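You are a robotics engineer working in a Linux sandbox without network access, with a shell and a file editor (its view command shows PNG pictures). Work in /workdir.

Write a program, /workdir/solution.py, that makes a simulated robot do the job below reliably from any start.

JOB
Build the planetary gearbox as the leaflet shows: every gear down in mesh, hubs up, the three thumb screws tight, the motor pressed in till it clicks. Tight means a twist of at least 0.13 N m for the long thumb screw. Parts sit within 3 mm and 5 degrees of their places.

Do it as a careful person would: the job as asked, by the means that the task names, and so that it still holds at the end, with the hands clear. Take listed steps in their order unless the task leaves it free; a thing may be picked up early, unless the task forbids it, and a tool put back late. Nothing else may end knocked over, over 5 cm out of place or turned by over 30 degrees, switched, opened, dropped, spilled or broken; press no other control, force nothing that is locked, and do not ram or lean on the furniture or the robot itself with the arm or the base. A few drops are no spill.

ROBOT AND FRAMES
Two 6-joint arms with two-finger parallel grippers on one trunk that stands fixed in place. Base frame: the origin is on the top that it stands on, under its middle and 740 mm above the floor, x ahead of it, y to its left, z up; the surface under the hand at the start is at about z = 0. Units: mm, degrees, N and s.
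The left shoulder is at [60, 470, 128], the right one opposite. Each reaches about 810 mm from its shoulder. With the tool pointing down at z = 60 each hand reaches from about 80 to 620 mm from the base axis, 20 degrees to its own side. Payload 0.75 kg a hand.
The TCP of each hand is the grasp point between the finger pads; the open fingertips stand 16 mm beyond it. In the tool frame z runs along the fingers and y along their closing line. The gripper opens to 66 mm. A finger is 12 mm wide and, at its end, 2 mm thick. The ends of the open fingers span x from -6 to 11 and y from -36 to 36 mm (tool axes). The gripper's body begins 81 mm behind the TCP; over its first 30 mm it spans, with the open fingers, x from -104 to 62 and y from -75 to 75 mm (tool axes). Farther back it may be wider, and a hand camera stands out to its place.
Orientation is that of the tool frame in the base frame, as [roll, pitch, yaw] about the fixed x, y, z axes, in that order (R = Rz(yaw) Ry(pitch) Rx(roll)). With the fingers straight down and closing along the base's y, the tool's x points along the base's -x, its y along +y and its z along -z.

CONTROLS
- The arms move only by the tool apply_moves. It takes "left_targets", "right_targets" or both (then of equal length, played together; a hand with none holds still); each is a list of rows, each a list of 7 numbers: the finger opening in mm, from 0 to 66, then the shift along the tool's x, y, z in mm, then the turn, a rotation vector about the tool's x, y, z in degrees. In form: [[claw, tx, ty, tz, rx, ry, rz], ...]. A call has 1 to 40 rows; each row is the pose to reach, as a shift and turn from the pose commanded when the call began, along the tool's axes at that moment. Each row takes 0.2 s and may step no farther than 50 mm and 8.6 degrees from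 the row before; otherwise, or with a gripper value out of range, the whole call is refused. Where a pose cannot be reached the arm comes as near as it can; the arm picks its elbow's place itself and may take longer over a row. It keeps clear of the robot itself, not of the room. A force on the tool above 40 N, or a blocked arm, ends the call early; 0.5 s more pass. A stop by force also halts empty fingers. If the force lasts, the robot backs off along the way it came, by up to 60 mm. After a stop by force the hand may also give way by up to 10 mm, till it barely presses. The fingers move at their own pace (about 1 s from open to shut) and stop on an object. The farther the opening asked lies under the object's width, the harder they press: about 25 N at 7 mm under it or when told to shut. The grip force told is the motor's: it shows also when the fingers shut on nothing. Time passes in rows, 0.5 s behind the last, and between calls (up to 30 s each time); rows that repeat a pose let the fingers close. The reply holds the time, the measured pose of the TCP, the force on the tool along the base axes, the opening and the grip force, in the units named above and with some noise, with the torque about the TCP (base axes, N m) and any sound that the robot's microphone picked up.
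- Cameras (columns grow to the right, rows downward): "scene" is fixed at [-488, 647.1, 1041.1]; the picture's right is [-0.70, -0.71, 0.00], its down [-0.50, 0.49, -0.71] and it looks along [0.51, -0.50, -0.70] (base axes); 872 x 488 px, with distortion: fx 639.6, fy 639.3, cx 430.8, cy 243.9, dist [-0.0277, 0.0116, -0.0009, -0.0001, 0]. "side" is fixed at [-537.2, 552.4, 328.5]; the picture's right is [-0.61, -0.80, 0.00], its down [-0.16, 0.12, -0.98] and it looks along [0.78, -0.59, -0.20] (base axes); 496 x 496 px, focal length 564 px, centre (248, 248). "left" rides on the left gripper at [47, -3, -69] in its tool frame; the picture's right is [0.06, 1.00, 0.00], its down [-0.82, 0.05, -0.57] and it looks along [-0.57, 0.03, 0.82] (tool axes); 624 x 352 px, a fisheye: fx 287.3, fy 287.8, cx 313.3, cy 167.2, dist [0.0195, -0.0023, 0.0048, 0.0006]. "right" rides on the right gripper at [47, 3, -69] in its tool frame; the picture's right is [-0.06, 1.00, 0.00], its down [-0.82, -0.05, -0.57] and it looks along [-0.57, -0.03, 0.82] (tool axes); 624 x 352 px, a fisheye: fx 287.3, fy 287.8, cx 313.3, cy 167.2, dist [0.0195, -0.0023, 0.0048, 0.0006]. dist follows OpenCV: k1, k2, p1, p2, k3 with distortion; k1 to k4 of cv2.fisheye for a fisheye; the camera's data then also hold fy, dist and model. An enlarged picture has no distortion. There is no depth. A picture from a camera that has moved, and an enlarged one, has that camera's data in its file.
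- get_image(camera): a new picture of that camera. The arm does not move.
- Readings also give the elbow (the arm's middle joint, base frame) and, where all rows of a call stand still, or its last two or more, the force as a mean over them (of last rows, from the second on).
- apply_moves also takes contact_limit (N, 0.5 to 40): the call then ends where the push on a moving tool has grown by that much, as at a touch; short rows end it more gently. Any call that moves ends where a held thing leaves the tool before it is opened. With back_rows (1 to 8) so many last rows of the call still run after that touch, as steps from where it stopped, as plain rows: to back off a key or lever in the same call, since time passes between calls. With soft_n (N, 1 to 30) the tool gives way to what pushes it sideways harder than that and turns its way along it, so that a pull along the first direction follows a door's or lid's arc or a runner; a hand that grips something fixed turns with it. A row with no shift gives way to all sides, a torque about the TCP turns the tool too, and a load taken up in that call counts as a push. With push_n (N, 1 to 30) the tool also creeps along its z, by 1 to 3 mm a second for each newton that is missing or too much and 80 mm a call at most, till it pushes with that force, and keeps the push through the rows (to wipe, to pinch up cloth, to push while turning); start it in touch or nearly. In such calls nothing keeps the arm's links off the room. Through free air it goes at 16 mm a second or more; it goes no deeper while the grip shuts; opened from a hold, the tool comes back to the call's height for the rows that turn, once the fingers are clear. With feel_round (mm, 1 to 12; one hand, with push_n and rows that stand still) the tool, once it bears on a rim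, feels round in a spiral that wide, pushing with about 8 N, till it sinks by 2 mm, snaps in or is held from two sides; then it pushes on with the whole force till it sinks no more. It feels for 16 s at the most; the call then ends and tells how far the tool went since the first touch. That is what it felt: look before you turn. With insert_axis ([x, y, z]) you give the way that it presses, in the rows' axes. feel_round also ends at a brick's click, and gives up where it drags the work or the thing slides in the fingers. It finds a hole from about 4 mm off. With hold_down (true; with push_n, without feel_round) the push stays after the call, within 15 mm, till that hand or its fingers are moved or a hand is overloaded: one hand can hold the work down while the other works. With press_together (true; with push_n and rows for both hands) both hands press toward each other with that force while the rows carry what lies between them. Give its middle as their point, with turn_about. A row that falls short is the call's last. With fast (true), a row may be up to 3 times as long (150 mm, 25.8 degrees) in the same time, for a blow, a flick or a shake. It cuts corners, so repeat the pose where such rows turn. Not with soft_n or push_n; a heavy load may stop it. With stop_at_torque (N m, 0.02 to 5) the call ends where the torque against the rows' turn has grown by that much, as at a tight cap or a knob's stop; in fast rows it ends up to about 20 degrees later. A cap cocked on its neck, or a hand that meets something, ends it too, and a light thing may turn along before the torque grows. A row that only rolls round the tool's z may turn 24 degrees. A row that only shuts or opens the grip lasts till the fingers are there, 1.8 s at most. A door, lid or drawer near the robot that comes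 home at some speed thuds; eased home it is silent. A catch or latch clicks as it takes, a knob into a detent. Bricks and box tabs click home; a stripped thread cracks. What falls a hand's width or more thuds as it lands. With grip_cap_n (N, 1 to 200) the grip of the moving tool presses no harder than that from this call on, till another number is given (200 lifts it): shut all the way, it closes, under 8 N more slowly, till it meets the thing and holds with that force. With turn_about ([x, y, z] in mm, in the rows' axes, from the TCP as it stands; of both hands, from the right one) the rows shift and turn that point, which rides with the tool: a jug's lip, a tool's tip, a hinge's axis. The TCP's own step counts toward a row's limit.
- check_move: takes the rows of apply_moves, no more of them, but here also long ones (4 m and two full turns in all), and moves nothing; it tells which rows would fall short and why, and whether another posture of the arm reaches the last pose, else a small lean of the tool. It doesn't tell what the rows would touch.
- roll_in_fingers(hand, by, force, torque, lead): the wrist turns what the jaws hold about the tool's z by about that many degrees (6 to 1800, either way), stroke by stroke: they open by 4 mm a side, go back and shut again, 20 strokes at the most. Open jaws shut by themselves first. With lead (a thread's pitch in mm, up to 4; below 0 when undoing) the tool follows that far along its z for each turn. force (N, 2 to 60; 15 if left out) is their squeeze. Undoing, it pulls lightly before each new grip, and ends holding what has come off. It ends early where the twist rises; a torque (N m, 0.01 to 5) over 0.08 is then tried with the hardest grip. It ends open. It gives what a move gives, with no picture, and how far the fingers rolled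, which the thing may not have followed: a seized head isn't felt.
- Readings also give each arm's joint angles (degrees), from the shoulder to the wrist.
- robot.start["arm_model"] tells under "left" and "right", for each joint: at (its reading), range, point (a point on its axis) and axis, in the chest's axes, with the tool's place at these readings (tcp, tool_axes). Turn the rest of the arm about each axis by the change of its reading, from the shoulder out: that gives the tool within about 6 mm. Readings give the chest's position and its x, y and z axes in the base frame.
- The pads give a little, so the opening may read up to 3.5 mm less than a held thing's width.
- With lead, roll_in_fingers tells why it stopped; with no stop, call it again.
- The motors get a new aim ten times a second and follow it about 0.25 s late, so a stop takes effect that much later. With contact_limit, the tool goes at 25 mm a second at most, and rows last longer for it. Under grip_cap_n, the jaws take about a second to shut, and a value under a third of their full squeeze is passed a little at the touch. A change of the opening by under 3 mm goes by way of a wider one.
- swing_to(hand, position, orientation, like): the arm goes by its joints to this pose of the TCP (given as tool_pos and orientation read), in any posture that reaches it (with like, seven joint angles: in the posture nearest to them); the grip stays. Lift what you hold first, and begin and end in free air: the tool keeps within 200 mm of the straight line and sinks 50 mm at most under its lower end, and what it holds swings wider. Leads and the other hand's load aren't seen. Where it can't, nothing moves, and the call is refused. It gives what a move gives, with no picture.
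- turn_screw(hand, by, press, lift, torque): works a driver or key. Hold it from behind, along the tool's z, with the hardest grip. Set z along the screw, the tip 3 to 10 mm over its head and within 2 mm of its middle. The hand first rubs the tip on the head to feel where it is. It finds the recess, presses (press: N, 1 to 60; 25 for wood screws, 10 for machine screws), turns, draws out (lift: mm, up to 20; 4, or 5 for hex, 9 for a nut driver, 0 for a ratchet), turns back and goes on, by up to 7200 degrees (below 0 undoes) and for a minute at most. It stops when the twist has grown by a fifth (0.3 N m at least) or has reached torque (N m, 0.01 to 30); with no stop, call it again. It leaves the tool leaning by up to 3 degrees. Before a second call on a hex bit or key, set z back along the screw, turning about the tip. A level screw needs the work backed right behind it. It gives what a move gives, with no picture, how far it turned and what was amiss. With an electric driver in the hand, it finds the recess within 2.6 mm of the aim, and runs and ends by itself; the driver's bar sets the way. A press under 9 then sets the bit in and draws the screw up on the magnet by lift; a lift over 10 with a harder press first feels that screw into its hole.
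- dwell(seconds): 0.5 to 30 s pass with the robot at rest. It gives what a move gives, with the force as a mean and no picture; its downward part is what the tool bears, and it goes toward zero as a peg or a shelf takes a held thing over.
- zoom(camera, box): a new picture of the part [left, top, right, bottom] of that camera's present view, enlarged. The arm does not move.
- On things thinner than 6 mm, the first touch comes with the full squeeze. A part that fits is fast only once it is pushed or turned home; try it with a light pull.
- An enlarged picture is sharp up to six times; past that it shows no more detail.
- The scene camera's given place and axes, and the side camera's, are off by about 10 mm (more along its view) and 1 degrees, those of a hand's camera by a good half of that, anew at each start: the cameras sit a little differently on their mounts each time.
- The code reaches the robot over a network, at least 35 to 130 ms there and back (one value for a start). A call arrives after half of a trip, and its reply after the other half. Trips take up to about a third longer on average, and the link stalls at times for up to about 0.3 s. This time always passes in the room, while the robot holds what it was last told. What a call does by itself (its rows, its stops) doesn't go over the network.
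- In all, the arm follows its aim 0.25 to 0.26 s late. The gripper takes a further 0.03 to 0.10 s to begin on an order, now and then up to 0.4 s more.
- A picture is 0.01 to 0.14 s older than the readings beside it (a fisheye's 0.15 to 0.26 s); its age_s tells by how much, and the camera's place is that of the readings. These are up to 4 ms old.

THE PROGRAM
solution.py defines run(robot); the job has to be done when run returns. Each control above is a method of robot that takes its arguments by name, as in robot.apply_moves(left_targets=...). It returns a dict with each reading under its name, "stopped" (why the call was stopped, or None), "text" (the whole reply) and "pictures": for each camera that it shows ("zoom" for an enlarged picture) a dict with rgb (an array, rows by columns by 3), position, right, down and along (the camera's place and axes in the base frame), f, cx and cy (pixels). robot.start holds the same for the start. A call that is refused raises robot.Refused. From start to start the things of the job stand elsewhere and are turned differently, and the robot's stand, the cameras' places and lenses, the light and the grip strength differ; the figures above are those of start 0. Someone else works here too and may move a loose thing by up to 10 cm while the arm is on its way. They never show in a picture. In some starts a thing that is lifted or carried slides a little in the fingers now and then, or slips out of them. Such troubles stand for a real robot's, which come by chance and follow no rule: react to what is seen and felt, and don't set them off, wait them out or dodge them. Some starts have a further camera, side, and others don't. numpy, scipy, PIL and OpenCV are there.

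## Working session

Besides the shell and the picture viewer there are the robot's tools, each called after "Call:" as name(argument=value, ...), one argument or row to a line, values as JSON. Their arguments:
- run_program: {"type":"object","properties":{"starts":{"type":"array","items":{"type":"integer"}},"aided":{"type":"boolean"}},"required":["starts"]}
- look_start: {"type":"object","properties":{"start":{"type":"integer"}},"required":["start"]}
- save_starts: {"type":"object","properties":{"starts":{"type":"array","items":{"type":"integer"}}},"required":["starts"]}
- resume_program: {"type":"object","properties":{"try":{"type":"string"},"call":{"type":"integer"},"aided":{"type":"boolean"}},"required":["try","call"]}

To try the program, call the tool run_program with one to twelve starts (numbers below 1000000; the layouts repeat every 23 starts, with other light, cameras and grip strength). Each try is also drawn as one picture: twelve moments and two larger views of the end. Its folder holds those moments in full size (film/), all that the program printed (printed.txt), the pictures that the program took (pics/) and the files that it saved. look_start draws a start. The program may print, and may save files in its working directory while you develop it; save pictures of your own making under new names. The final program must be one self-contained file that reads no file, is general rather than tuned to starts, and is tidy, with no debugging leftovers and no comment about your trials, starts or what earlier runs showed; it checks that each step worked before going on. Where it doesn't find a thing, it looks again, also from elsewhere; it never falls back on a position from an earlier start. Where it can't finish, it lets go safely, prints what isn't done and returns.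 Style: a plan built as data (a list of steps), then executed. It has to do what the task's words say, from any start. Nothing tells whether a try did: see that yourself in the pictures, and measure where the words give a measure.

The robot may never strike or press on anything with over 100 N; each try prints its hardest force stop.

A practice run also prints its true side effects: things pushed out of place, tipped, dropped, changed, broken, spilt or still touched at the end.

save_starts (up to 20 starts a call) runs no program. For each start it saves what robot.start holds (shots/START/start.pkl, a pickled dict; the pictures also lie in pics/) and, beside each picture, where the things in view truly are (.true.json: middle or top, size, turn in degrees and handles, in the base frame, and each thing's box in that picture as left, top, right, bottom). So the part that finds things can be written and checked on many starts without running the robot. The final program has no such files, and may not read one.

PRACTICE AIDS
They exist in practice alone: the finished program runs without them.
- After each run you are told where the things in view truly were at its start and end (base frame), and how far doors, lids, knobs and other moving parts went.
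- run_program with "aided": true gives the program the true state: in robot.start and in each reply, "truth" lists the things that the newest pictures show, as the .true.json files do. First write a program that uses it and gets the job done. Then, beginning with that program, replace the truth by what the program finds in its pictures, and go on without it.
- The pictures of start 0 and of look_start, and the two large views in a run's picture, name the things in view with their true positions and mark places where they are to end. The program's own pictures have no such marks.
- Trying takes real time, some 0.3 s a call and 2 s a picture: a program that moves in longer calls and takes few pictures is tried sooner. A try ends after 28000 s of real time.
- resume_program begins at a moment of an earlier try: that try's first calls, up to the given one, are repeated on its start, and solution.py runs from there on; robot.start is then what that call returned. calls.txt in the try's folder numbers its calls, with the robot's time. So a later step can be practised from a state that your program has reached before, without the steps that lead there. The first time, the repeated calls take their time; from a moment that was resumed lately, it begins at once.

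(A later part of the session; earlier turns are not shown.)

Call:
run_program(
  starts=[57,58,59,60,61,62,63,64,65,66,67,68],
)

```text
start 57: the program ran to its end; ended at 1177 s after 633 calls; force stops 0; side effects: none; picture: runs/033_start57/film.png
truly, at the start (base frame, mm): gearbox stand middle [157.0, 2.0, 20.0], turned -97.0 degrees; wide ball bearing middle [25.0, 140.0, 13.0], turned -90.0 degrees; blue planet carrier middle [45.0, 330.0, 33.0], turned -90.0 degrees; green planet carrier middle [45.0, 230.0, 29.0], turned -90.0 degrees; orange ring gear middle [180.0, 308.0, 23.0], turned -90.0 degrees; yellow planet gear middle [73.0, -132.0, 18.0], turned -90.0 degrees; yellow planet gear middle [73.0, -192.0, 18.0], turned -83.0 degrees; yellow planet gear middle [73.0, -252.0, 18.0], turned -76.0 degrees; orange ring gear middle [180.0, 172.0, 23.0], turned -90.0 degrees; yellow planet gear middle [13.0, -132.0, 18.0], turned -90.0 degrees; yellow planet gear middle [13.0, -192.0, 18.0], turned -83.0 degrees; yellow planet gear middle [13.0, -252.0, 18.0], turned -76.0 degrees; red sun gear middle [87.0, 140.0, 24.0], turned -90.0 degrees; grey gearbox lid middle [187.0, -168.0, 32.0], turned -90.0 degrees; long thumb screw middle [145.0, -348.0, 63.0], turned -90.0 degrees; long thumb screw middle [83.0, -348.0, 63.0], turned -90.0 degrees
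truly, at the end (base frame, mm): gearbox stand middle [157.0, -2.0, 20.0], turned -98.0 degrees; wide ball bearing middle [157.0, -2.0, 40.0], turned -84.0 degrees; blue planet carrier middle [157.0, -2.0, 42.0], turned -37.0 degrees; green planet carrier middle [157.0, -2.0, 71.0], turned -35.0 degrees; orange ring gear middle [164.0, -2.0, 70.0], turned -98.0 degrees; yellow planet gear middle [148.0, 21.0, 59.0], turned -98.0 degrees; yellow planet gear middle [181.0, -5.0, 59.0], turned -69.0 degrees; yellow planet gear middle [144.0, -21.0, 84.0], turned -76.0 degrees; orange ring gear middle [164.0, -2.0, 45.0], turned -98.0 degrees; yellow planet gear middle [143.0, -21.0, 59.0], turned -99.0 degrees; yellow planet gear middle [147.0, 20.0, 84.0], turned -74.0 degrees; yellow planet gear middle [181.0, -4.0, 84.0], turned -74.0 degrees; red sun gear middle [157.0, -2.0, 91.0], turned -85.0 degrees; grey gearbox lid middle [167.0, -3.0, 103.0], turned -98.0 degrees; long thumb screw middle [205.0, -8.0, 79.0], turned -68.0 degrees; long thumb screw middle [139.0, 43.0, 79.0], turned -57.0 degrees
The gearbox is built.

start 58: the program ran to its end; ended at 1201 s after 630 calls; force stops 0; side effects: none; picture: runs/033_start58/film.png
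truly, at the start (base frame, mm): gearbox stand middle [156.0, -7.0, 20.0], turned -94.0 degrees; wide ball bearing middle [75.0, 140.0, 13.0], turned -90.0 degrees; blue planet carrier middle [95.0, 330.0, 33.0], turned -90.0 degrees; green planet carrier middle [95.0, 230.0, 29.0], turned -90.0 degrees; orange ring gear middle [230.0, 308.0, 23.0], turned -90.0 degrees; yellow planet gear middle [123.0, -132.0, 18.0], turned -90.0 degrees; yellow planet gear middle [123.0, -192.0, 18.0], turned -83.0 degrees; yellow planet gear middle [123.0, -252.0, 18.0], turned -76.0 degrees; orange ring gear middle [230.0, 172.0, 23.0], turned -90.0 degrees; yellow planet gear middle [63.0, -132.0, 18.0], turned -90.0 degrees; yellow planet gear middle [63.0, -192.0, 18.0], turned -83.0 degrees; yellow planet gear middle [63.0, -252.0, 18.0], turned -76.0 degrees; red sun gear middle [137.0, 140.0, 24.0], turned -90.0 degrees; grey gearbox lid middle [237.0, -168.0, 32.0], turned -90.0 degrees; long thumb screw middle [195.0, -348.0, 63.0], turned -90.0 degrees; long thumb screw middle [133.0, -348.0, 63.0], turned -90.0 degrees
truly, at the end (base frame, mm): gearbox stand middle [155.0, -7.0, 20.0], turned -95.0 degrees; wide ball bearing middle [155.0, -7.0, 40.0], turned -81.0 degrees; blue planet carrier middle [154.0, -7.0, 42.0], turned -36.0 degrees; green planet carrier middle [154.0, -7.0, 71.0], turned -39.0 degrees; orange ring gear middle [162.0, -7.0, 70.0], turned -95.0 degrees; yellow planet gear middle [178.0, -10.0, 59.0], turned -91.0 degrees; yellow planet gear middle [139.0, -26.0, 84.0], turned -86.0 degrees; orange ring gear middle [162.0, -8.0, 45.0], turned -95.0 degrees; yellow planet gear middle [140.0, -27.0, 59.0], turned -93.0 degrees; yellow planet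 gear middle [146.0, 15.0, 84.0], turned -86.0 degrees; yellow planet gear middle [178.0, -11.0, 84.0], turned -85.0 degrees; red sun gear middle [155.0, -7.0, 91.0], turned -83.0 degrees; grey gearbox lid middle [165.0, -8.0, 103.0], turned -95.0 degrees; long thumb screw middle [134.0, 36.0, 79.0], turned -69.0 degrees; long thumb screw middle [203.0, -11.0, 79.0], turned -39.0 degrees; long thumb screw middle [127.0, -47.0, 79.0], turned -81.0 degrees
The gearbox is built.

start 59: the program ran to its end; ended at 1194 s after 632 calls; force stops 0; side effects: none; picture: runs/033_start59/film.png
truly, at the start (base frame, mm): gearbox stand middle [163.0, -2.0, 20.0], turned -87.0 degrees; wide ball bearing middle [75.0, 140.0, 13.0], turned -90.0 degrees; blue planet carrier middle [95.0, 330.0, 33.0], turned -90.0 degrees; green planet carrier middle [95.0, 230.0, 29.0], turned -90.0 degrees; orange ring gear middle [230.0, 308.0, 23.0], turned -90.0 degrees; yellow planet gear middle [125.0, -139.0, 18.0], turned -94.0 degrees; yellow planet gear middle [121.0, -199.0, 18.0], turned -87.0 degrees; yellow planet gear middle [117.0, -259.0, 18.0], turned -80.0 degrees; orange ring gear middle [230.0, 172.0, 23.0], turned -90.0 degrees; yellow planet gear middle [65.0, -136.0, 18.0], turned -94.0 degrees; yellow planet gear middle [61.0, -195.0, 18.0], turned -87.0 degrees; yellow planet gear middle [57.0, -255.0, 18.0], turned -80.0 degrees; red sun gear middle [137.0, 140.0, 24.0], turned -90.0 degrees; grey gearbox lid middle [236.0, -183.0, 32.0], turned -94.0 degrees; long thumb screw middle [183.0, -360.0, 63.0], turned -94.0 degrees; long thumb screw middle [121.0, -356.0, 63.0], turned -94.0 degrees
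truly, at the end (base frame, mm): gearbox stand middle [163.0, -1.0, 20.0], turned -87.0 degrees; wide ball bearing middle [163.0, -2.0, 40.0], turned -86.0 degrees; blue planet carrier middle [163.0, -2.0, 42.0], turned -28.0 degrees; green planet carrier middle [163.0, -2.0, 71.0], turned -30.0 degrees; orange ring gear middle [170.0, -1.0, 70.0], turned -87.0 degrees; yellow planet gear middle [150.0, 18.0, 59.0], turned -86.0 degrees; yellow planet gear middle [186.0, -1.0, 59.0], turned -85.0 degrees; yellow planet gear middle [151.0, -22.0, 84.0], turned -82.0 degrees; orange ring gear middle [170.0, -1.0, 45.0], turned -87.0 degrees; yellow planet gear middle [152.0, -23.0, 59.0], turned -85.0 degrees; yellow planet gear middle [151.0, 19.0, 84.0], turned -81.0 degrees; yellow planet gear middle [187.0, -1.0, 84.0], turned -81.0 degrees; red sun gear middle [163.0, -1.0, 91.0], turned -98.0 degrees; grey gearbox lid middle [173.0, 0.0, 103.0], turned -87.0 degrees; long thumb screw middle [137.0, 39.0, 79.0], turned -53.0 degrees; long thumb screw middle [211.0, 1.0, 79.0], turned -35.0 degrees
The gearbox is built.

start 60: the program ran to its end; ended at 1266 s after 693 calls; force stops 0; side effects: none; picture: runs/033_start60/film.png
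truly, at the start (base frame, mm): gearbox stand middle [152.0, -1.0, 20.0], turned -82.0 degrees; wide ball bearing middle [75.0, 140.0, 13.0], turned -90.0 degrees; blue planet carrier middle [95.0, 330.0, 33.0], turned -90.0 degrees; green planet carrier middle [95.0, 230.0, 29.0], turned -90.0 degrees; orange ring gear middle [230.0, 308.0, 23.0], turned -90.0 degrees; yellow planet gear middle [128.0, -138.0, 18.0], turned -92.0 degrees; yellow planet gear middle [126.0, -198.0, 18.0], turned -85.0 degrees; yellow planet gear middle [124.0, -258.0, 18.0], turned -78.0 degrees; orange ring gear middle [230.0, 172.0, 23.0], turned -90.0 degrees; yellow planet gear middle [68.0, -136.0, 18.0], turned -92.0 degrees; yellow planet gear middle [66.0, -196.0, 18.0], turned -85.0 degrees; yellow planet gear middle [64.0, -256.0, 18.0], turned -78.0 degrees; red sun gear middle [137.0, 140.0, 24.0], turned -90.0 degrees; grey gearbox lid middle [241.0, -178.0, 32.0], turned -92.0 degrees; long thumb screw middle [193.0, -356.0, 63.0], turned -92.0 degrees; long thumb screw middle [131.0, -354.0, 63.0], turned -92.0 degrees
truly, at the end (base frame, mm): gearbox stand middle [151.0, -1.0, 20.0], turned -81.0 degrees; wide ball bearing middle [151.0, -2.0, 40.0], turned -81.0 degrees; blue planet carrier middle [151.0, -2.0, 42.0], turned -24.0 degrees; green planet carrier middle [151.0, -1.0, 71.0], turned -35.0 degrees; orange ring gear middle [158.0, 0.0, 70.0], turned -81.0 degrees; yellow planet gear middle [137.0, 18.0, 59.0], turned -75.0 degrees; yellow planet gear middle [174.0, 1.0, 59.0], turned -75.0 degrees; yellow planet gear middle [137.0, -21.0, 84.0], turned -83.0 degrees; orange ring gear middle [158.0, 0.0, 45.0], turned -81.0 degrees; yellow planet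 gear middle [141.0, -23.0, 59.0], turned -104.0 degrees; yellow planet gear middle [141.0, 20.0, 84.0], turned -83.0 degrees; yellow planet gear middle [175.0, -3.0, 84.0], turned -84.0 degrees; red sun gear middle [151.0, -1.0, 91.0], turned -105.0 degrees; grey gearbox lid middle [161.0, 0.0, 103.0], turned -81.0 degrees; long thumb screw middle [121.0, 36.0, 79.0], turned -55.0 degrees; long thumb screw middle [199.0, 6.0, 79.0], turned -21.0 degrees
The gearbox is built.

start 61: the program ran to its end; ended at 1264 s after 708 calls; force stops 0; side effects: none; picture: runs/033_start61/film.png
truly, at the start (base frame, mm): gearbox stand middle [134.0, 4.0, 20.0], turned -84.0 degrees; wide ball bearing middle [25.0, 140.0, 13.0], turned -90.0 degrees; blue planet carrier middle [45.0, 330.0, 33.0], turned -90.0 degrees; green planet carrier middle [45.0, 230.0, 29.0], turned -90.0 degrees; orange ring gear middle [180.0, 308.0, 23.0], turned -90.0 degrees; yellow planet gear middle [73.0, -132.0, 18.0], turned -90.0 degrees; yellow planet gear middle [73.0, -192.0, 18.0], turned -83.0 degrees; yellow planet gear middle [73.0, -252.0, 18.0], turned -76.0 degrees; orange ring gear middle [180.0, 172.0, 23.0], turned -90.0 degrees; yellow planet gear middle [13.0, -132.0, 18.0], turned -90.0 degrees; yellow planet gear middle [13.0, -192.0, 18.0], turned -83.0 degrees; yellow planet gear middle [13.0, -252.0, 18.0], turned -76.0 degrees; red sun gear middle [87.0, 140.0, 24.0], turned -90.0 degrees; grey gearbox lid middle [187.0, -168.0, 32.0], turned -90.0 degrees; long thumb screw middle [145.0, -348.0, 63.0], turned -90.0 degrees; long thumb screw middle [83.0, -348.0, 63.0], turned -90.0 degrees
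truly, at the end (base frame, mm): gearbox stand middle [134.0, 7.0, 20.0], turned -83.0 degrees; wide ball bearing middle [134.0, 7.0, 40.0], turned -82.0 degrees; blue planet carrier middle [134.0, 7.0, 42.0], turned -25.0 degrees; green planet carrier middle [134.0, 7.0, 71.0], turned -30.0 degrees; orange ring gear middle [141.0, 8.0, 70.0], turned -83.0 degrees; yellow planet gear middle [120.0, 26.0, 59.0], turned -81.0 degrees; yellow planet gear middle [158.0, 9.0, 59.0], turned -79.0 degrees; yellow planet gear middle [122.0, -14.0, 84.0], turned -72.0 degrees; orange ring gear middle [141.0, 8.0, 45.0], turned -83.0 degrees; yellow planet gear middle [124.0, -15.0, 59.0], turned -112.0 degrees; yellow planet gear middle [122.0, 27.0, 84.0], turned -71.0 degrees; yellow planet gear middle [158.0, 7.0, 84.0], turned -69.0 degrees; red sun gear middle [134.0, 7.0, 91.0], turned -79.0 degrees; grey gearbox lid middle [144.0, 9.0, 103.0], turned -83.0 degrees; long thumb screw middle [181.0, 13.0, 79.0], turned -54.0 degrees; long thumb screw middle [105.0, 46.0, 79.0], turned -56.0 degrees
The gearbox is built.

start 62: the program ran to its end; ended at 1316 s after 705 calls; force stops 0; side effects: none; picture: runs/033_start62/film.png
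truly, at the start (base frame, mm): gearbox stand middle [145.0, 0.0, 20.0], turned -90.0 degrees; wide ball bearing middle [25.0, 140.0, 13.0], turned -90.0 degrees; blue planet carrier middle [45.0, 330.0, 33.0], turned -90.0 degrees; green planet carrier middle [45.0, 230.0, 29.0], turned -90.0 degrees; orange ring gear middle [180.0, 308.0, 23.0], turned -90.0 degrees; yellow planet gear middle [70.0, -136.0, 18.0], turned -88.0 degrees; yellow planet gear middle [72.0, -196.0, 18.0], turned -81.0 degrees; yellow planet gear middle [75.0, -256.0, 18.0], turned -74.0 degrees; orange ring gear middle [180.0, 172.0, 23.0], turned -90.0 degrees; yellow planet gear middle [10.0, -138.0, 18.0], turned -88.0 degrees; yellow planet gear middle [13.0, -198.0, 18.0], turned -81.0 degrees; yellow planet gear middle [15.0, -258.0, 18.0], turned -74.0 degrees; red sun gear middle [87.0, 140.0, 24.0], turned -90.0 degrees; grey gearbox lid middle [185.0, -168.0, 32.0], turned -88.0 degrees; long thumb screw middle [150.0, -349.0, 63.0], turned -88.0 degrees; long thumb screw middle [88.0, -351.0, 63.0], turned -88.0 degrees
truly, at the end (base frame, mm): gearbox stand middle [144.0, 1.0, 20.0], turned -93.0 degrees; wide ball bearing middle [144.0, 1.0, 40.0], turned -90.0 degrees; blue planet carrier middle [143.0, 1.0, 42.0], turned -32.0 degrees; green planet carrier middle [143.0, 1.0, 71.0], turned -30.0 degrees; orange ring gear middle [151.0, 1.0, 70.0], turned -93.0 degrees; yellow planet gear middle [132.0, 22.0, 59.0], turned -94.0 degrees; yellow planet gear middle [167.0, 0.0, 59.0], turned -93.0 degrees; yellow planet gear middle [131.0, -20.0, 84.0], turned -68.0 degrees; orange ring gear middle [150.0, 1.0, 45.0], turned -93.0 degrees; yellow planet gear middle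 [131.0, -19.0, 59.0], turned -94.0 degrees; yellow planet gear middle [132.0, 22.0, 84.0], turned -69.0 degrees; yellow planet gear middle [167.0, 1.0, 84.0], turned -70.0 degrees; red sun gear middle [143.0, 1.0, 91.0], turned -81.0 degrees; grey gearbox lid middle [154.0, 1.0, 103.0], turned -93.0 degrees; long thumb screw middle [192.0, -2.0, 79.0], turned -76.0 degrees; long thumb screw middle [122.0, 44.0, 79.0], turned -41.0 degrees
The gearbox is built.

start 63: the program ran to its end; ended at 1122 s after 634 calls; force stops 0; side effects: none; picture: runs/033_start63/film.png
truly, at the start (base frame, mm): gearbox stand middle [157.0, 8.0, 20.0], turned -93.0 degrees; wide ball bearing middle [25.0, 140.0, 13.0], turned -90.0 degrees; blue planet carrier middle [45.0, 330.0, 33.0], turned -90.0 degrees; green planet carrier middle [45.0, 230.0, 29.0], turned -90.0 degrees; orange ring gear middle [180.0, 308.0, 23.0], turned -90.0 degrees; yellow planet gear middle [70.0, -143.0, 18.0], turned -87.0 degrees; yellow planet gear middle [73.0, -202.0, 18.0], turned -81.0 degrees; yellow planet gear middle [76.0, -261.0, 18.0], turned -74.0 degrees; orange ring gear middle [180.0, 172.0, 23.0], turned -90.0 degrees; yellow planet gear middle [10.0, -146.0, 18.0], turned -87.0 degrees; yellow planet gear middle [13.0, -206.0, 18.0], turned -80.0 degrees; yellow planet gear middle [16.0, -265.0, 18.0], turned -73.0 degrees; red sun gear middle [87.0, 140.0, 24.0], turned -90.0 degrees; grey gearbox lid middle [187.0, -172.0, 32.0], turned -88.0 degrees; long thumb screw middle [151.0, -350.0, 63.0], turned -88.0 degrees; long thumb screw middle [89.0, -351.0, 63.0], turned -87.0 degrees
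truly, at the end (base frame, mm): gearbox stand middle [157.0, 10.0, 20.0], turned -92.0 degrees; wide ball bearing middle [157.0, 10.0, 40.0], turned -77.0 degrees; blue planet carrier middle [158.0, 10.0, 42.0], turned -35.0 degrees; green planet carrier middle [157.0, 10.0, 71.0], turned -40.0 degrees; orange ring gear middle [164.0, 10.0, 70.0], turned -92.0 degrees; yellow planet gear middle [147.0, 31.0, 59.0], turned -88.0 degrees; yellow planet gear middle [181.0, 8.0, 59.0], turned -88.0 degrees; yellow planet gear middle [142.0, -8.0, 84.0], turned -104.0 degrees; orange ring gear middle [164.0, 10.0, 45.0], turned -92.0 degrees; yellow planet gear middle [144.0, -10.0, 59.0], turned -87.0 degrees; yellow planet gear middle [149.0, 32.0, 84.0], turned -77.0 degrees; yellow planet gear middle [181.0, 6.0, 84.0], turned -107.0 degrees; red sun gear middle [158.0, 10.0, 91.0], turned -94.0 degrees; grey gearbox lid middle [167.0, 10.0, 103.0], turned -92.0 degrees; long thumb screw middle [205.0, 8.0, 79.0], turned -44.0 degrees; long thumb screw middle [135.0, 52.0, 79.0], turned -47.0 degrees
The gearbox is built.

start 64: the program ran to its end; ended at 1229 s after 686 calls; force stops 0; side effects: none; picture: runs/033_start64/film.png
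truly, at the start (base frame, mm): gearbox stand middle [136.0, -12.0, 20.0], turned -90.0 degrees; wide ball bearing middle [25.0, 140.0, 13.0], turned -90.0 degrees; blue planet carrier middle [45.0, 330.0, 33.0], turned -90.0 degrees; green planet carrier middle [45.0, 230.0, 29.0], turned -90.0 degrees; orange ring gear middle [180.0, 308.0, 23.0], turned -90.0 degrees; yellow planet gear middle [74.0, -143.0, 18.0], turned -91.0 degrees; yellow planet gear middle [73.0, -203.0, 18.0], turned -84.0 degrees; yellow planet gear middle [73.0, -263.0, 18.0], turned -77.0 degrees; orange ring gear middle [180.0, 172.0, 23.0], turned -90.0 degrees; yellow planet gear middle [14.0, -142.0, 18.0], turned -90.0 degrees; yellow planet gear middle [13.0, -202.0, 18.0], turned -83.0 degrees; yellow planet gear middle [13.0, -262.0, 18.0], turned -76.0 degrees; red sun gear middle [87.0, 140.0, 24.0], turned -90.0 degrees; grey gearbox lid middle [187.0, -179.0, 32.0], turned -91.0 degrees; long thumb screw middle [144.0, -358.0, 63.0], turned -92.0 degrees; long thumb screw middle [81.0, -356.0, 63.0], turned -90.0 degrees
truly, at the end (base frame, mm): gearbox stand middle [138.0, -15.0, 20.0], turned -93.0 degrees; wide ball bearing middle [138.0, -15.0, 40.0], turned -91.0 degrees; blue planet carrier middle [138.0, -15.0, 42.0], turned -29.0 degrees; green planet carrier middle [138.0, -15.0, 71.0], turned -140.0 degrees; orange ring gear middle [144.0, -15.0, 70.0], turned -93.0 degrees; yellow planet gear middle [126.0, 6.0, 59.0], turned -97.0 degrees; yellow planet gear middle [162.0, -15.0, 59.0], turned -68.0 degrees; yellow planet gear middle [123.0, 4.0, 84.0], turned -114.0 degrees; orange ring gear middle [144.0, -15.0, 45.0], turned -93.0 degrees; yellow planet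 gear middle [126.0, -35.0, 59.0], turned -101.0 degrees; yellow planet gear middle [161.0, -11.0, 84.0], turned -88.0 degrees; yellow planet gear middle [130.0, -37.0, 84.0], turned -87.0 degrees; red sun gear middle [138.0, -15.0, 91.0], turned -105.0 degrees; grey gearbox lid middle [147.0, -15.0, 103.0], turned -93.0 degrees; long thumb screw middle [186.0, -17.0, 79.0], turned -49.0 degrees; long thumb screw middle [115.0, 28.0, 79.0], turned -61.0 degrees
The gearbox is built.

start 65: the program ran to its end; ended at 1471 s after 806 calls; force stops 0; side effects: none; picture: runs/033_start65/film.png
truly, at the start (base frame, mm): gearbox stand middle [148.0, -2.0, 20.0], turned -97.0 degrees; wide ball bearing middle [25.0, 140.0, 13.0], turned -90.0 degrees; blue planet carrier middle [45.0, 330.0, 33.0], turned -90.0 degrees; green planet carrier middle [45.0, 230.0, 29.0], turned -90.0 degrees; orange ring gear middle [180.0, 308.0, 23.0], turned -90.0 degrees; yellow planet gear middle [74.0, -201.0, 18.0], turned -86.0 degrees; yellow planet gear middle [72.0, -261.0, 18.0], turned -79.0 degrees; orange ring gear middle [180.0, 172.0, 23.0], turned -90.0 degrees; yellow planet gear middle [17.0, -138.0, 18.0], turned -93.0 degrees; yellow planet gear middle [14.0, -198.0, 18.0], turned -86.0 degrees; yellow planet gear middle [12.0, -258.0, 18.0], turned -79.0 degrees; red sun gear middle [87.0, 140.0, 24.0], turned -90.0 degrees; grey gearbox lid middle [189.0, -183.0, 32.0], turned -93.0 degrees; long thumb screw middle [139.0, -360.0, 63.0], turned -93.0 degrees; long thumb screw middle [77.0, -357.0, 63.0], turned -93.0 degrees; long thumb screw middle [15.0, -354.0, 63.0], turned -93.0 degrees
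truly, at the end (base frame, mm): gearbox stand middle [149.0, -2.0, 20.0], turned -98.0 degrees; wide ball bearing middle [149.0, -2.0, 40.0], turned -82.0 degrees; blue planet carrier middle [150.0, -2.0, 42.0], turned -40.0 degrees; green planet carrier middle [149.0, -2.0, 71.0], turned -51.0 degrees; orange ring gear middle [156.0, -3.0, 70.0], turned -98.0 degrees; yellow planet gear middle [141.0, 20.0, 59.0], turned -91.0 degrees; yellow planet gear middle [173.0, -6.0, 59.0], turned -92.0 degrees; yellow planet gear middle [131.0, -17.0, 84.0], turned -72.0 degrees; orange ring gear middle [156.0, -3.0, 45.0], turned -98.0 degrees; yellow planet gear middle [134.0, -20.0, 59.0], turned -92.0 degrees; yellow planet gear middle [145.0, 22.0, 84.0], turned -71.0 degrees; yellow planet gear middle [172.0, -10.0, 84.0], turned -74.0 degrees; red sun gear middle [150.0, -2.0, 91.0], turned -89.0 degrees; grey gearbox lid middle [159.0, -3.0, 103.0], turned -98.0 degrees; long thumb screw middle [197.0, -9.0, 79.0], turned -62.0 degrees; long thumb screw middle [131.0, 42.0, 79.0], turned -72.0 degrees
The gearbox is built.

start 66: the program ran to its end; ended at 1310 s after 719 calls; force stops 0; side effects: none; picture: runs/033_start66/film.png
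truly, at the start (base frame, mm): gearbox stand middle [153.0, -5.0, 20.0], turned -84.0 degrees; wide ball bearing middle [25.0, 140.0, 13.0], turned -90.0 degrees; blue planet carrier middle [45.0, 330.0, 33.0], turned -90.0 degrees; green planet carrier middle [45.0, 230.0, 29.0], turned -90.0 degrees; orange ring gear middle [180.0, 308.0, 23.0], turned -90.0 degrees; yellow planet gear middle [73.0, -132.0, 18.0], turned -90.0 degrees; yellow planet gear middle [73.0, -192.0, 18.0], turned -83.0 degrees; yellow planet gear middle [73.0, -252.0, 18.0], turned -76.0 degrees; orange ring gear middle [180.0, 172.0, 23.0], turned -90.0 degrees; yellow planet gear middle [13.0, -132.0, 18.0], turned -90.0 degrees; yellow planet gear middle [13.0, -192.0, 18.0], turned -83.0 degrees; yellow planet gear middle [13.0, -252.0, 18.0], turned -76.0 degrees; red sun gear middle [87.0, 140.0, 24.0], turned -90.0 degrees; grey gearbox lid middle [187.0, -168.0, 32.0], turned -90.0 degrees; long thumb screw middle [145.0, -348.0, 63.0], turned -90.0 degrees; long thumb screw middle [83.0, -348.0, 63.0], turned -90.0 degrees
truly, at the end (base frame, mm): gearbox stand middle [153.0, -6.0, 20.0], turned -84.0 degrees; wide ball bearing middle [153.0, -6.0, 40.0], turned -84.0 degrees; blue planet carrier middle [153.0, -6.0, 42.0], turned -26.0 degrees; green planet carrier middle [153.0, -6.0, 71.0], turned -25.0 degrees; orange ring gear middle [159.0, -5.0, 70.0], turned -84.0 degrees; yellow planet gear middle [139.0, 14.0, 59.0], turned -84.0 degrees; yellow planet gear middle [177.0, -4.0, 59.0], turned -83.0 degrees; yellow planet gear middle [143.0, -27.0, 84.0], turned -84.0 degrees; orange ring gear middle [159.0, -5.0, 45.0], turned -84.0 degrees; yellow planet gear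 middle [143.0, -28.0, 59.0], turned -83.0 degrees; yellow planet gear middle [139.0, 14.0, 84.0], turned -83.0 degrees; yellow planet gear middle [177.0, -4.0, 84.0], turned -81.0 degrees; red sun gear middle [153.0, -6.0, 91.0], turned -87.0 degrees; grey gearbox lid middle [162.0, -4.0, 103.0], turned -84.0 degrees; long thumb screw middle [200.0, -1.0, 79.0], turned -42.0 degrees; long thumb screw middle [125.0, 33.0, 79.0], turned -57.0 degrees
The gearbox is built.

start 67: the program ran to its end; ended at 1363 s after 747 calls; force stops 0; side effects: none; picture: runs/033_start67/film.png
truly, at the start (base frame, mm): gearbox stand middle [157.0, 0.0, 20.0], turned -87.0 degrees; wide ball bearing middle [25.0, 140.0, 13.0], turned -90.0 degrees; blue planet carrier middle [45.0, 330.0, 33.0], turned -90.0 degrees; green planet carrier middle [45.0, 230.0, 29.0], turned -90.0 degrees; orange ring gear middle [180.0, 308.0, 23.0], turned -90.0 degrees; yellow planet gear middle [73.0, -142.0, 18.0], turned -88.0 degrees; yellow planet gear middle [75.0, -202.0, 18.0], turned -81.0 degrees; yellow planet gear middle [77.0, -262.0, 18.0], turned -75.0 degrees; orange ring gear middle [180.0, 172.0, 23.0], turned -90.0 degrees; yellow planet gear middle [13.0, -145.0, 18.0], turned -88.0 degrees; yellow planet gear middle [15.0, -204.0, 18.0], turned -82.0 degrees; yellow planet gear middle [17.0, -264.0, 18.0], turned -75.0 degrees; red sun gear middle [87.0, 140.0, 24.0], turned -90.0 degrees; grey gearbox lid middle [189.0, -174.0, 32.0], turned -89.0 degrees; long thumb screw middle [151.0, -352.0, 63.0], turned -90.0 degrees; long thumb screw middle [89.0, -353.0, 63.0], turned -89.0 degrees
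truly, at the end (base frame, mm): gearbox stand middle [162.0, -31.0, 20.0], turned -92.0 degrees; wide ball bearing middle [162.0, -31.0, 40.0], turned -102.0 degrees; blue planet carrier middle [162.0, -31.0, 42.0], turned -100.0 degrees; green planet carrier middle [162.0, -31.0, 71.0], turned -90.0 degrees; orange ring gear middle [169.0, -31.0, 70.0], turned -92.0 degrees; yellow planet gear middle [138.0, -27.0, 59.0], turned -110.0 degrees; yellow planet gear middle [177.0, -13.0, 59.0], turned -77.0 degrees; yellow planet gear middle [138.0, -31.0, 84.0], turned -97.0 degrees; orange ring gear middle [159.0, -36.0, 45.0], turned 148.0 degrees; yellow planet gear middle [170.0, -53.0, 59.0], turned -106.0 degrees; yellow planet gear middle [174.0, -10.0, 84.0], turned -66.0 degrees; yellow planet gear middle [174.0, -52.0, 84.0], turned -124.0 degrees; red sun gear middle [162.0, -31.0, 91.0], turned -86.0 degrees; grey gearbox lid middle [172.0, -31.0, 103.0], turned -92.0 degrees; long thumb screw middle [210.0, -32.0, 79.0], turned -46.0 degrees; long thumb screw middle [139.0, 12.0, 79.0], turned -80.0 degrees
The gearbox is built.

start 68: the program ran to its end; ended at 1621 s after 875 calls; force stops 0; side effects: none; picture: runs/033_start68/film.png
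truly, at the start (base frame, mm): gearbox stand middle [164.0, 1.0, 20.0], turned -83.0 degrees; wide ball bearing middle [25.0, 140.0, 13.0], turned -90.0 degrees; blue planet carrier middle [45.0, 330.0, 33.0], turned -90.0 degrees; green planet carrier middle [45.0, 230.0, 29.0], turned -90.0 degrees; orange ring gear middle [180.0, 308.0, 23.0], turned -90.0 degrees; yellow planet gear middle [70.0, -138.0, 18.0], turned -93.0 degrees; yellow planet gear middle [67.0, -198.0, 18.0], turned -86.0 degrees; yellow planet gear middle [64.0, -258.0, 18.0], turned -79.0 degrees; orange ring gear middle [180.0, 172.0, 23.0], turned -90.0 degrees; yellow planet gear middle [10.0, -135.0, 18.0], turned -93.0 degrees; yellow planet gear middle [7.0, -195.0, 18.0], turned -86.0 degrees; yellow planet gear middle [4.0, -255.0, 18.0], turned -79.0 degrees; red sun gear middle [87.0, 140.0, 24.0], turned -90.0 degrees; grey gearbox lid middle [182.0, -179.0, 32.0], turned -93.0 degrees; long thumb screw middle [132.0, -357.0, 63.0], turned -93.0 degrees; long thumb screw middle [70.0, -354.0, 63.0], turned -93.0 degrees
truly, at the end (base frame, mm): gearbox stand middle [162.0, 0.0, 20.0], turned -82.0 degrees; wide ball bearing middle [162.0, 0.0, 40.0], turned -80.0 degrees; blue planet carrier middle [162.0, 0.0, 42.0], turned -25.0 degrees; green planet carrier middle [162.0, 0.0, 71.0], turned -33.0 degrees; orange ring gear middle [169.0, 2.0, 70.0], turned -82.0 degrees; yellow planet gear middle [148.0, 20.0, 59.0], turned -78.0 degrees; yellow planet gear middle [186.0, 3.0, 59.0], turned -76.0 degrees; yellow planet gear middle [149.0, -20.0, 84.0], turned -92.0 degrees; orange ring gear middle [169.0, 1.0, 45.0], turned -82.0 degrees; yellow planet gear middle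 [152.0, -21.0, 59.0], turned -76.0 degrees; yellow planet gear middle [151.0, 21.0, 84.0], turned -92.0 degrees; yellow planet gear middle [186.0, -1.0, 84.0], turned -91.0 degrees; red sun gear middle [162.0, 1.0, 91.0], turned -92.0 degrees; grey gearbox lid middle [172.0, 2.0, 103.0], turned -83.0 degrees; long thumb screw middle [210.0, 7.0, 79.0], turned -41.0 degrees; long thumb screw middle [133.0, 38.0, 79.0], turned -57.0 degrees
The gearbox is built.
```

```bash
cd /workdir; ls runs/033_start57; ls runs/033_start57/pics | tail -4; cat > dev/ends.py <<'EOF'
import sys,glob,cv2,numpy as np
ims=[]
for r in sorted(glob.glob(f'/workdir/runs/{sys.argv[1]}_start*')):
    p=sorted(glob.glob(r+'/pics/*_zoom.png'),key=lambda f:int(f.split('/')[-1].split('_')[0]))
    im=cv2.resize(cv2.imread(p[-2]),(460,460)); im=(255*(im/im.max())**.7).astype('uint8')
    cv2.putText(im,r[-7:],(5,22),0,.7,(0,255,255),2); ims.append(im)
while len(ims)%4: ims.append(0*ims[0])
cv2.imwrite('/workdir/view/m1.png',np.vstack([np.hstack(ims[i:i+4]) for i in range(0,len(ims),4)]))
EOF
python3 dev/ends.py 033; grep -n "assume" src/*.py dev/*.py | head
```

```text
calls.txt
film
film.png
pics
printed.txt
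solution.py
688_zoom.json
688_zoom.png
689_zoom.json
689_zoom.png
src/40_belief.py:40:    def assume(self, frame, node, T, covariance):
```

View /workdir/view/m1.png

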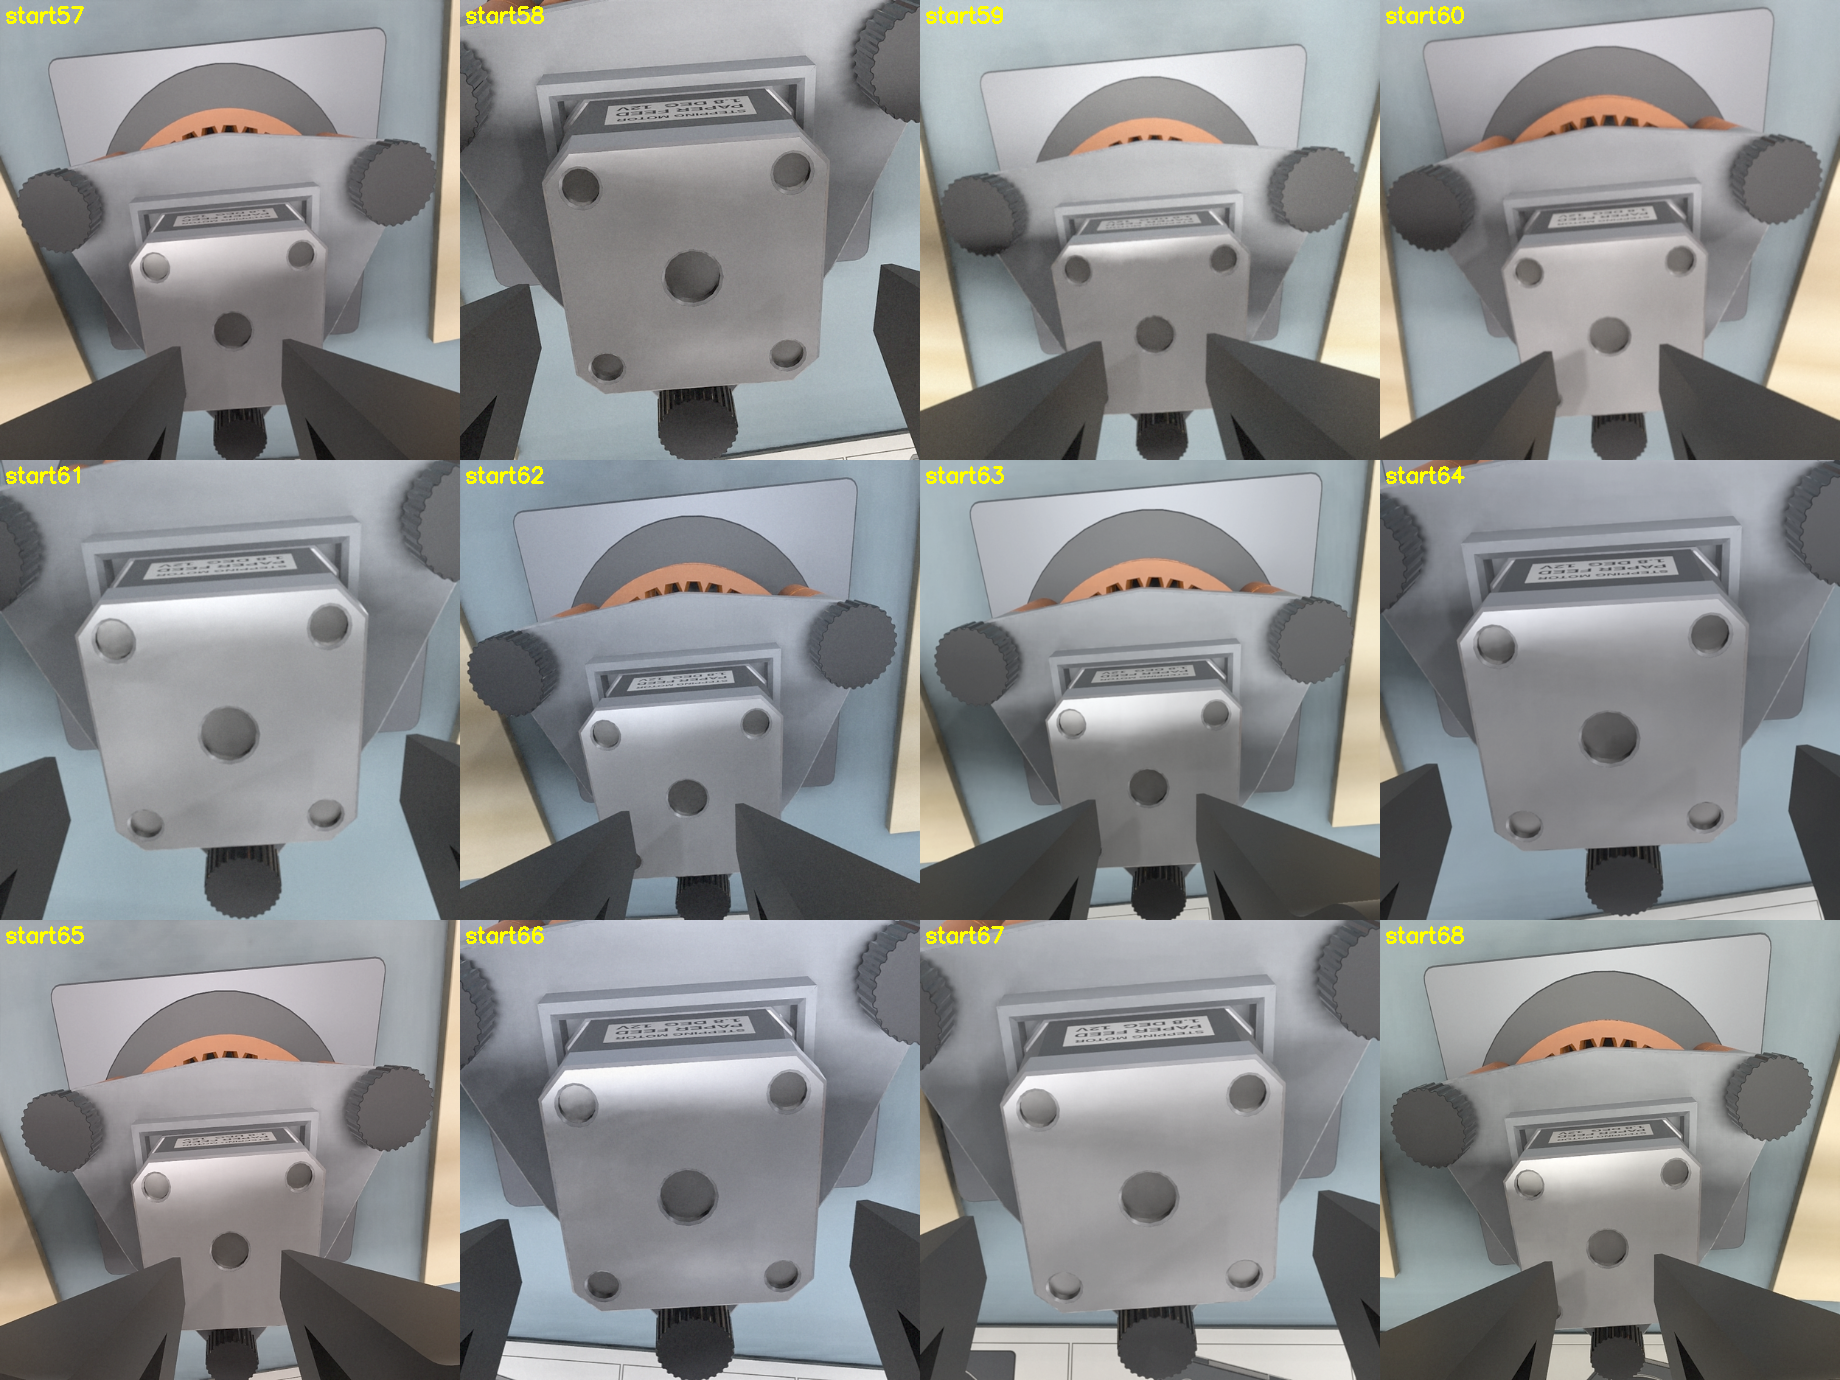

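```bash
cd /workdir; cat > dev/strip.py <<'EOF'
"""strip.py RUN first last size cols: thumbnails of a try's pictures."""
import sys,glob,cv2,numpy as np
a,b,s,c=map(int,sys.argv[2:6]); ims=[]
for f in sorted(glob.glob(f'/workdir/runs/{sys.argv[1]}/pics/*_zoom.png'),key=lambda f:int(f.split('/')[-1].split('_')[0])):
    n=int(f.split('/')[-1].split('_')[0])
    if a<=n<=b:
        im=cv2.resize(cv2.imread(f),(s,s),interpolation=cv2.INTER_AREA); cv2.putText(im,str(n),(2,12),0,.4,(0,0,255),1); ims.append(im)
while len(ims)%c: ims.append(0*ims[0])
cv2.imwrite(sys.argv[6] if len(sys.argv)>6 else '/workdir/view/m1.png',np.vstack([np.hstack(ims[i:i+c]) for i in range(0,len(ims),c)])); print(len(ims))
EOF
python3 dev/strip.py 033_start67 55 520 130 14 view/m1.png; python3 dev/strip.py 033_start68 55 720 120 16 view/m2.png
```

```text
154
224
```

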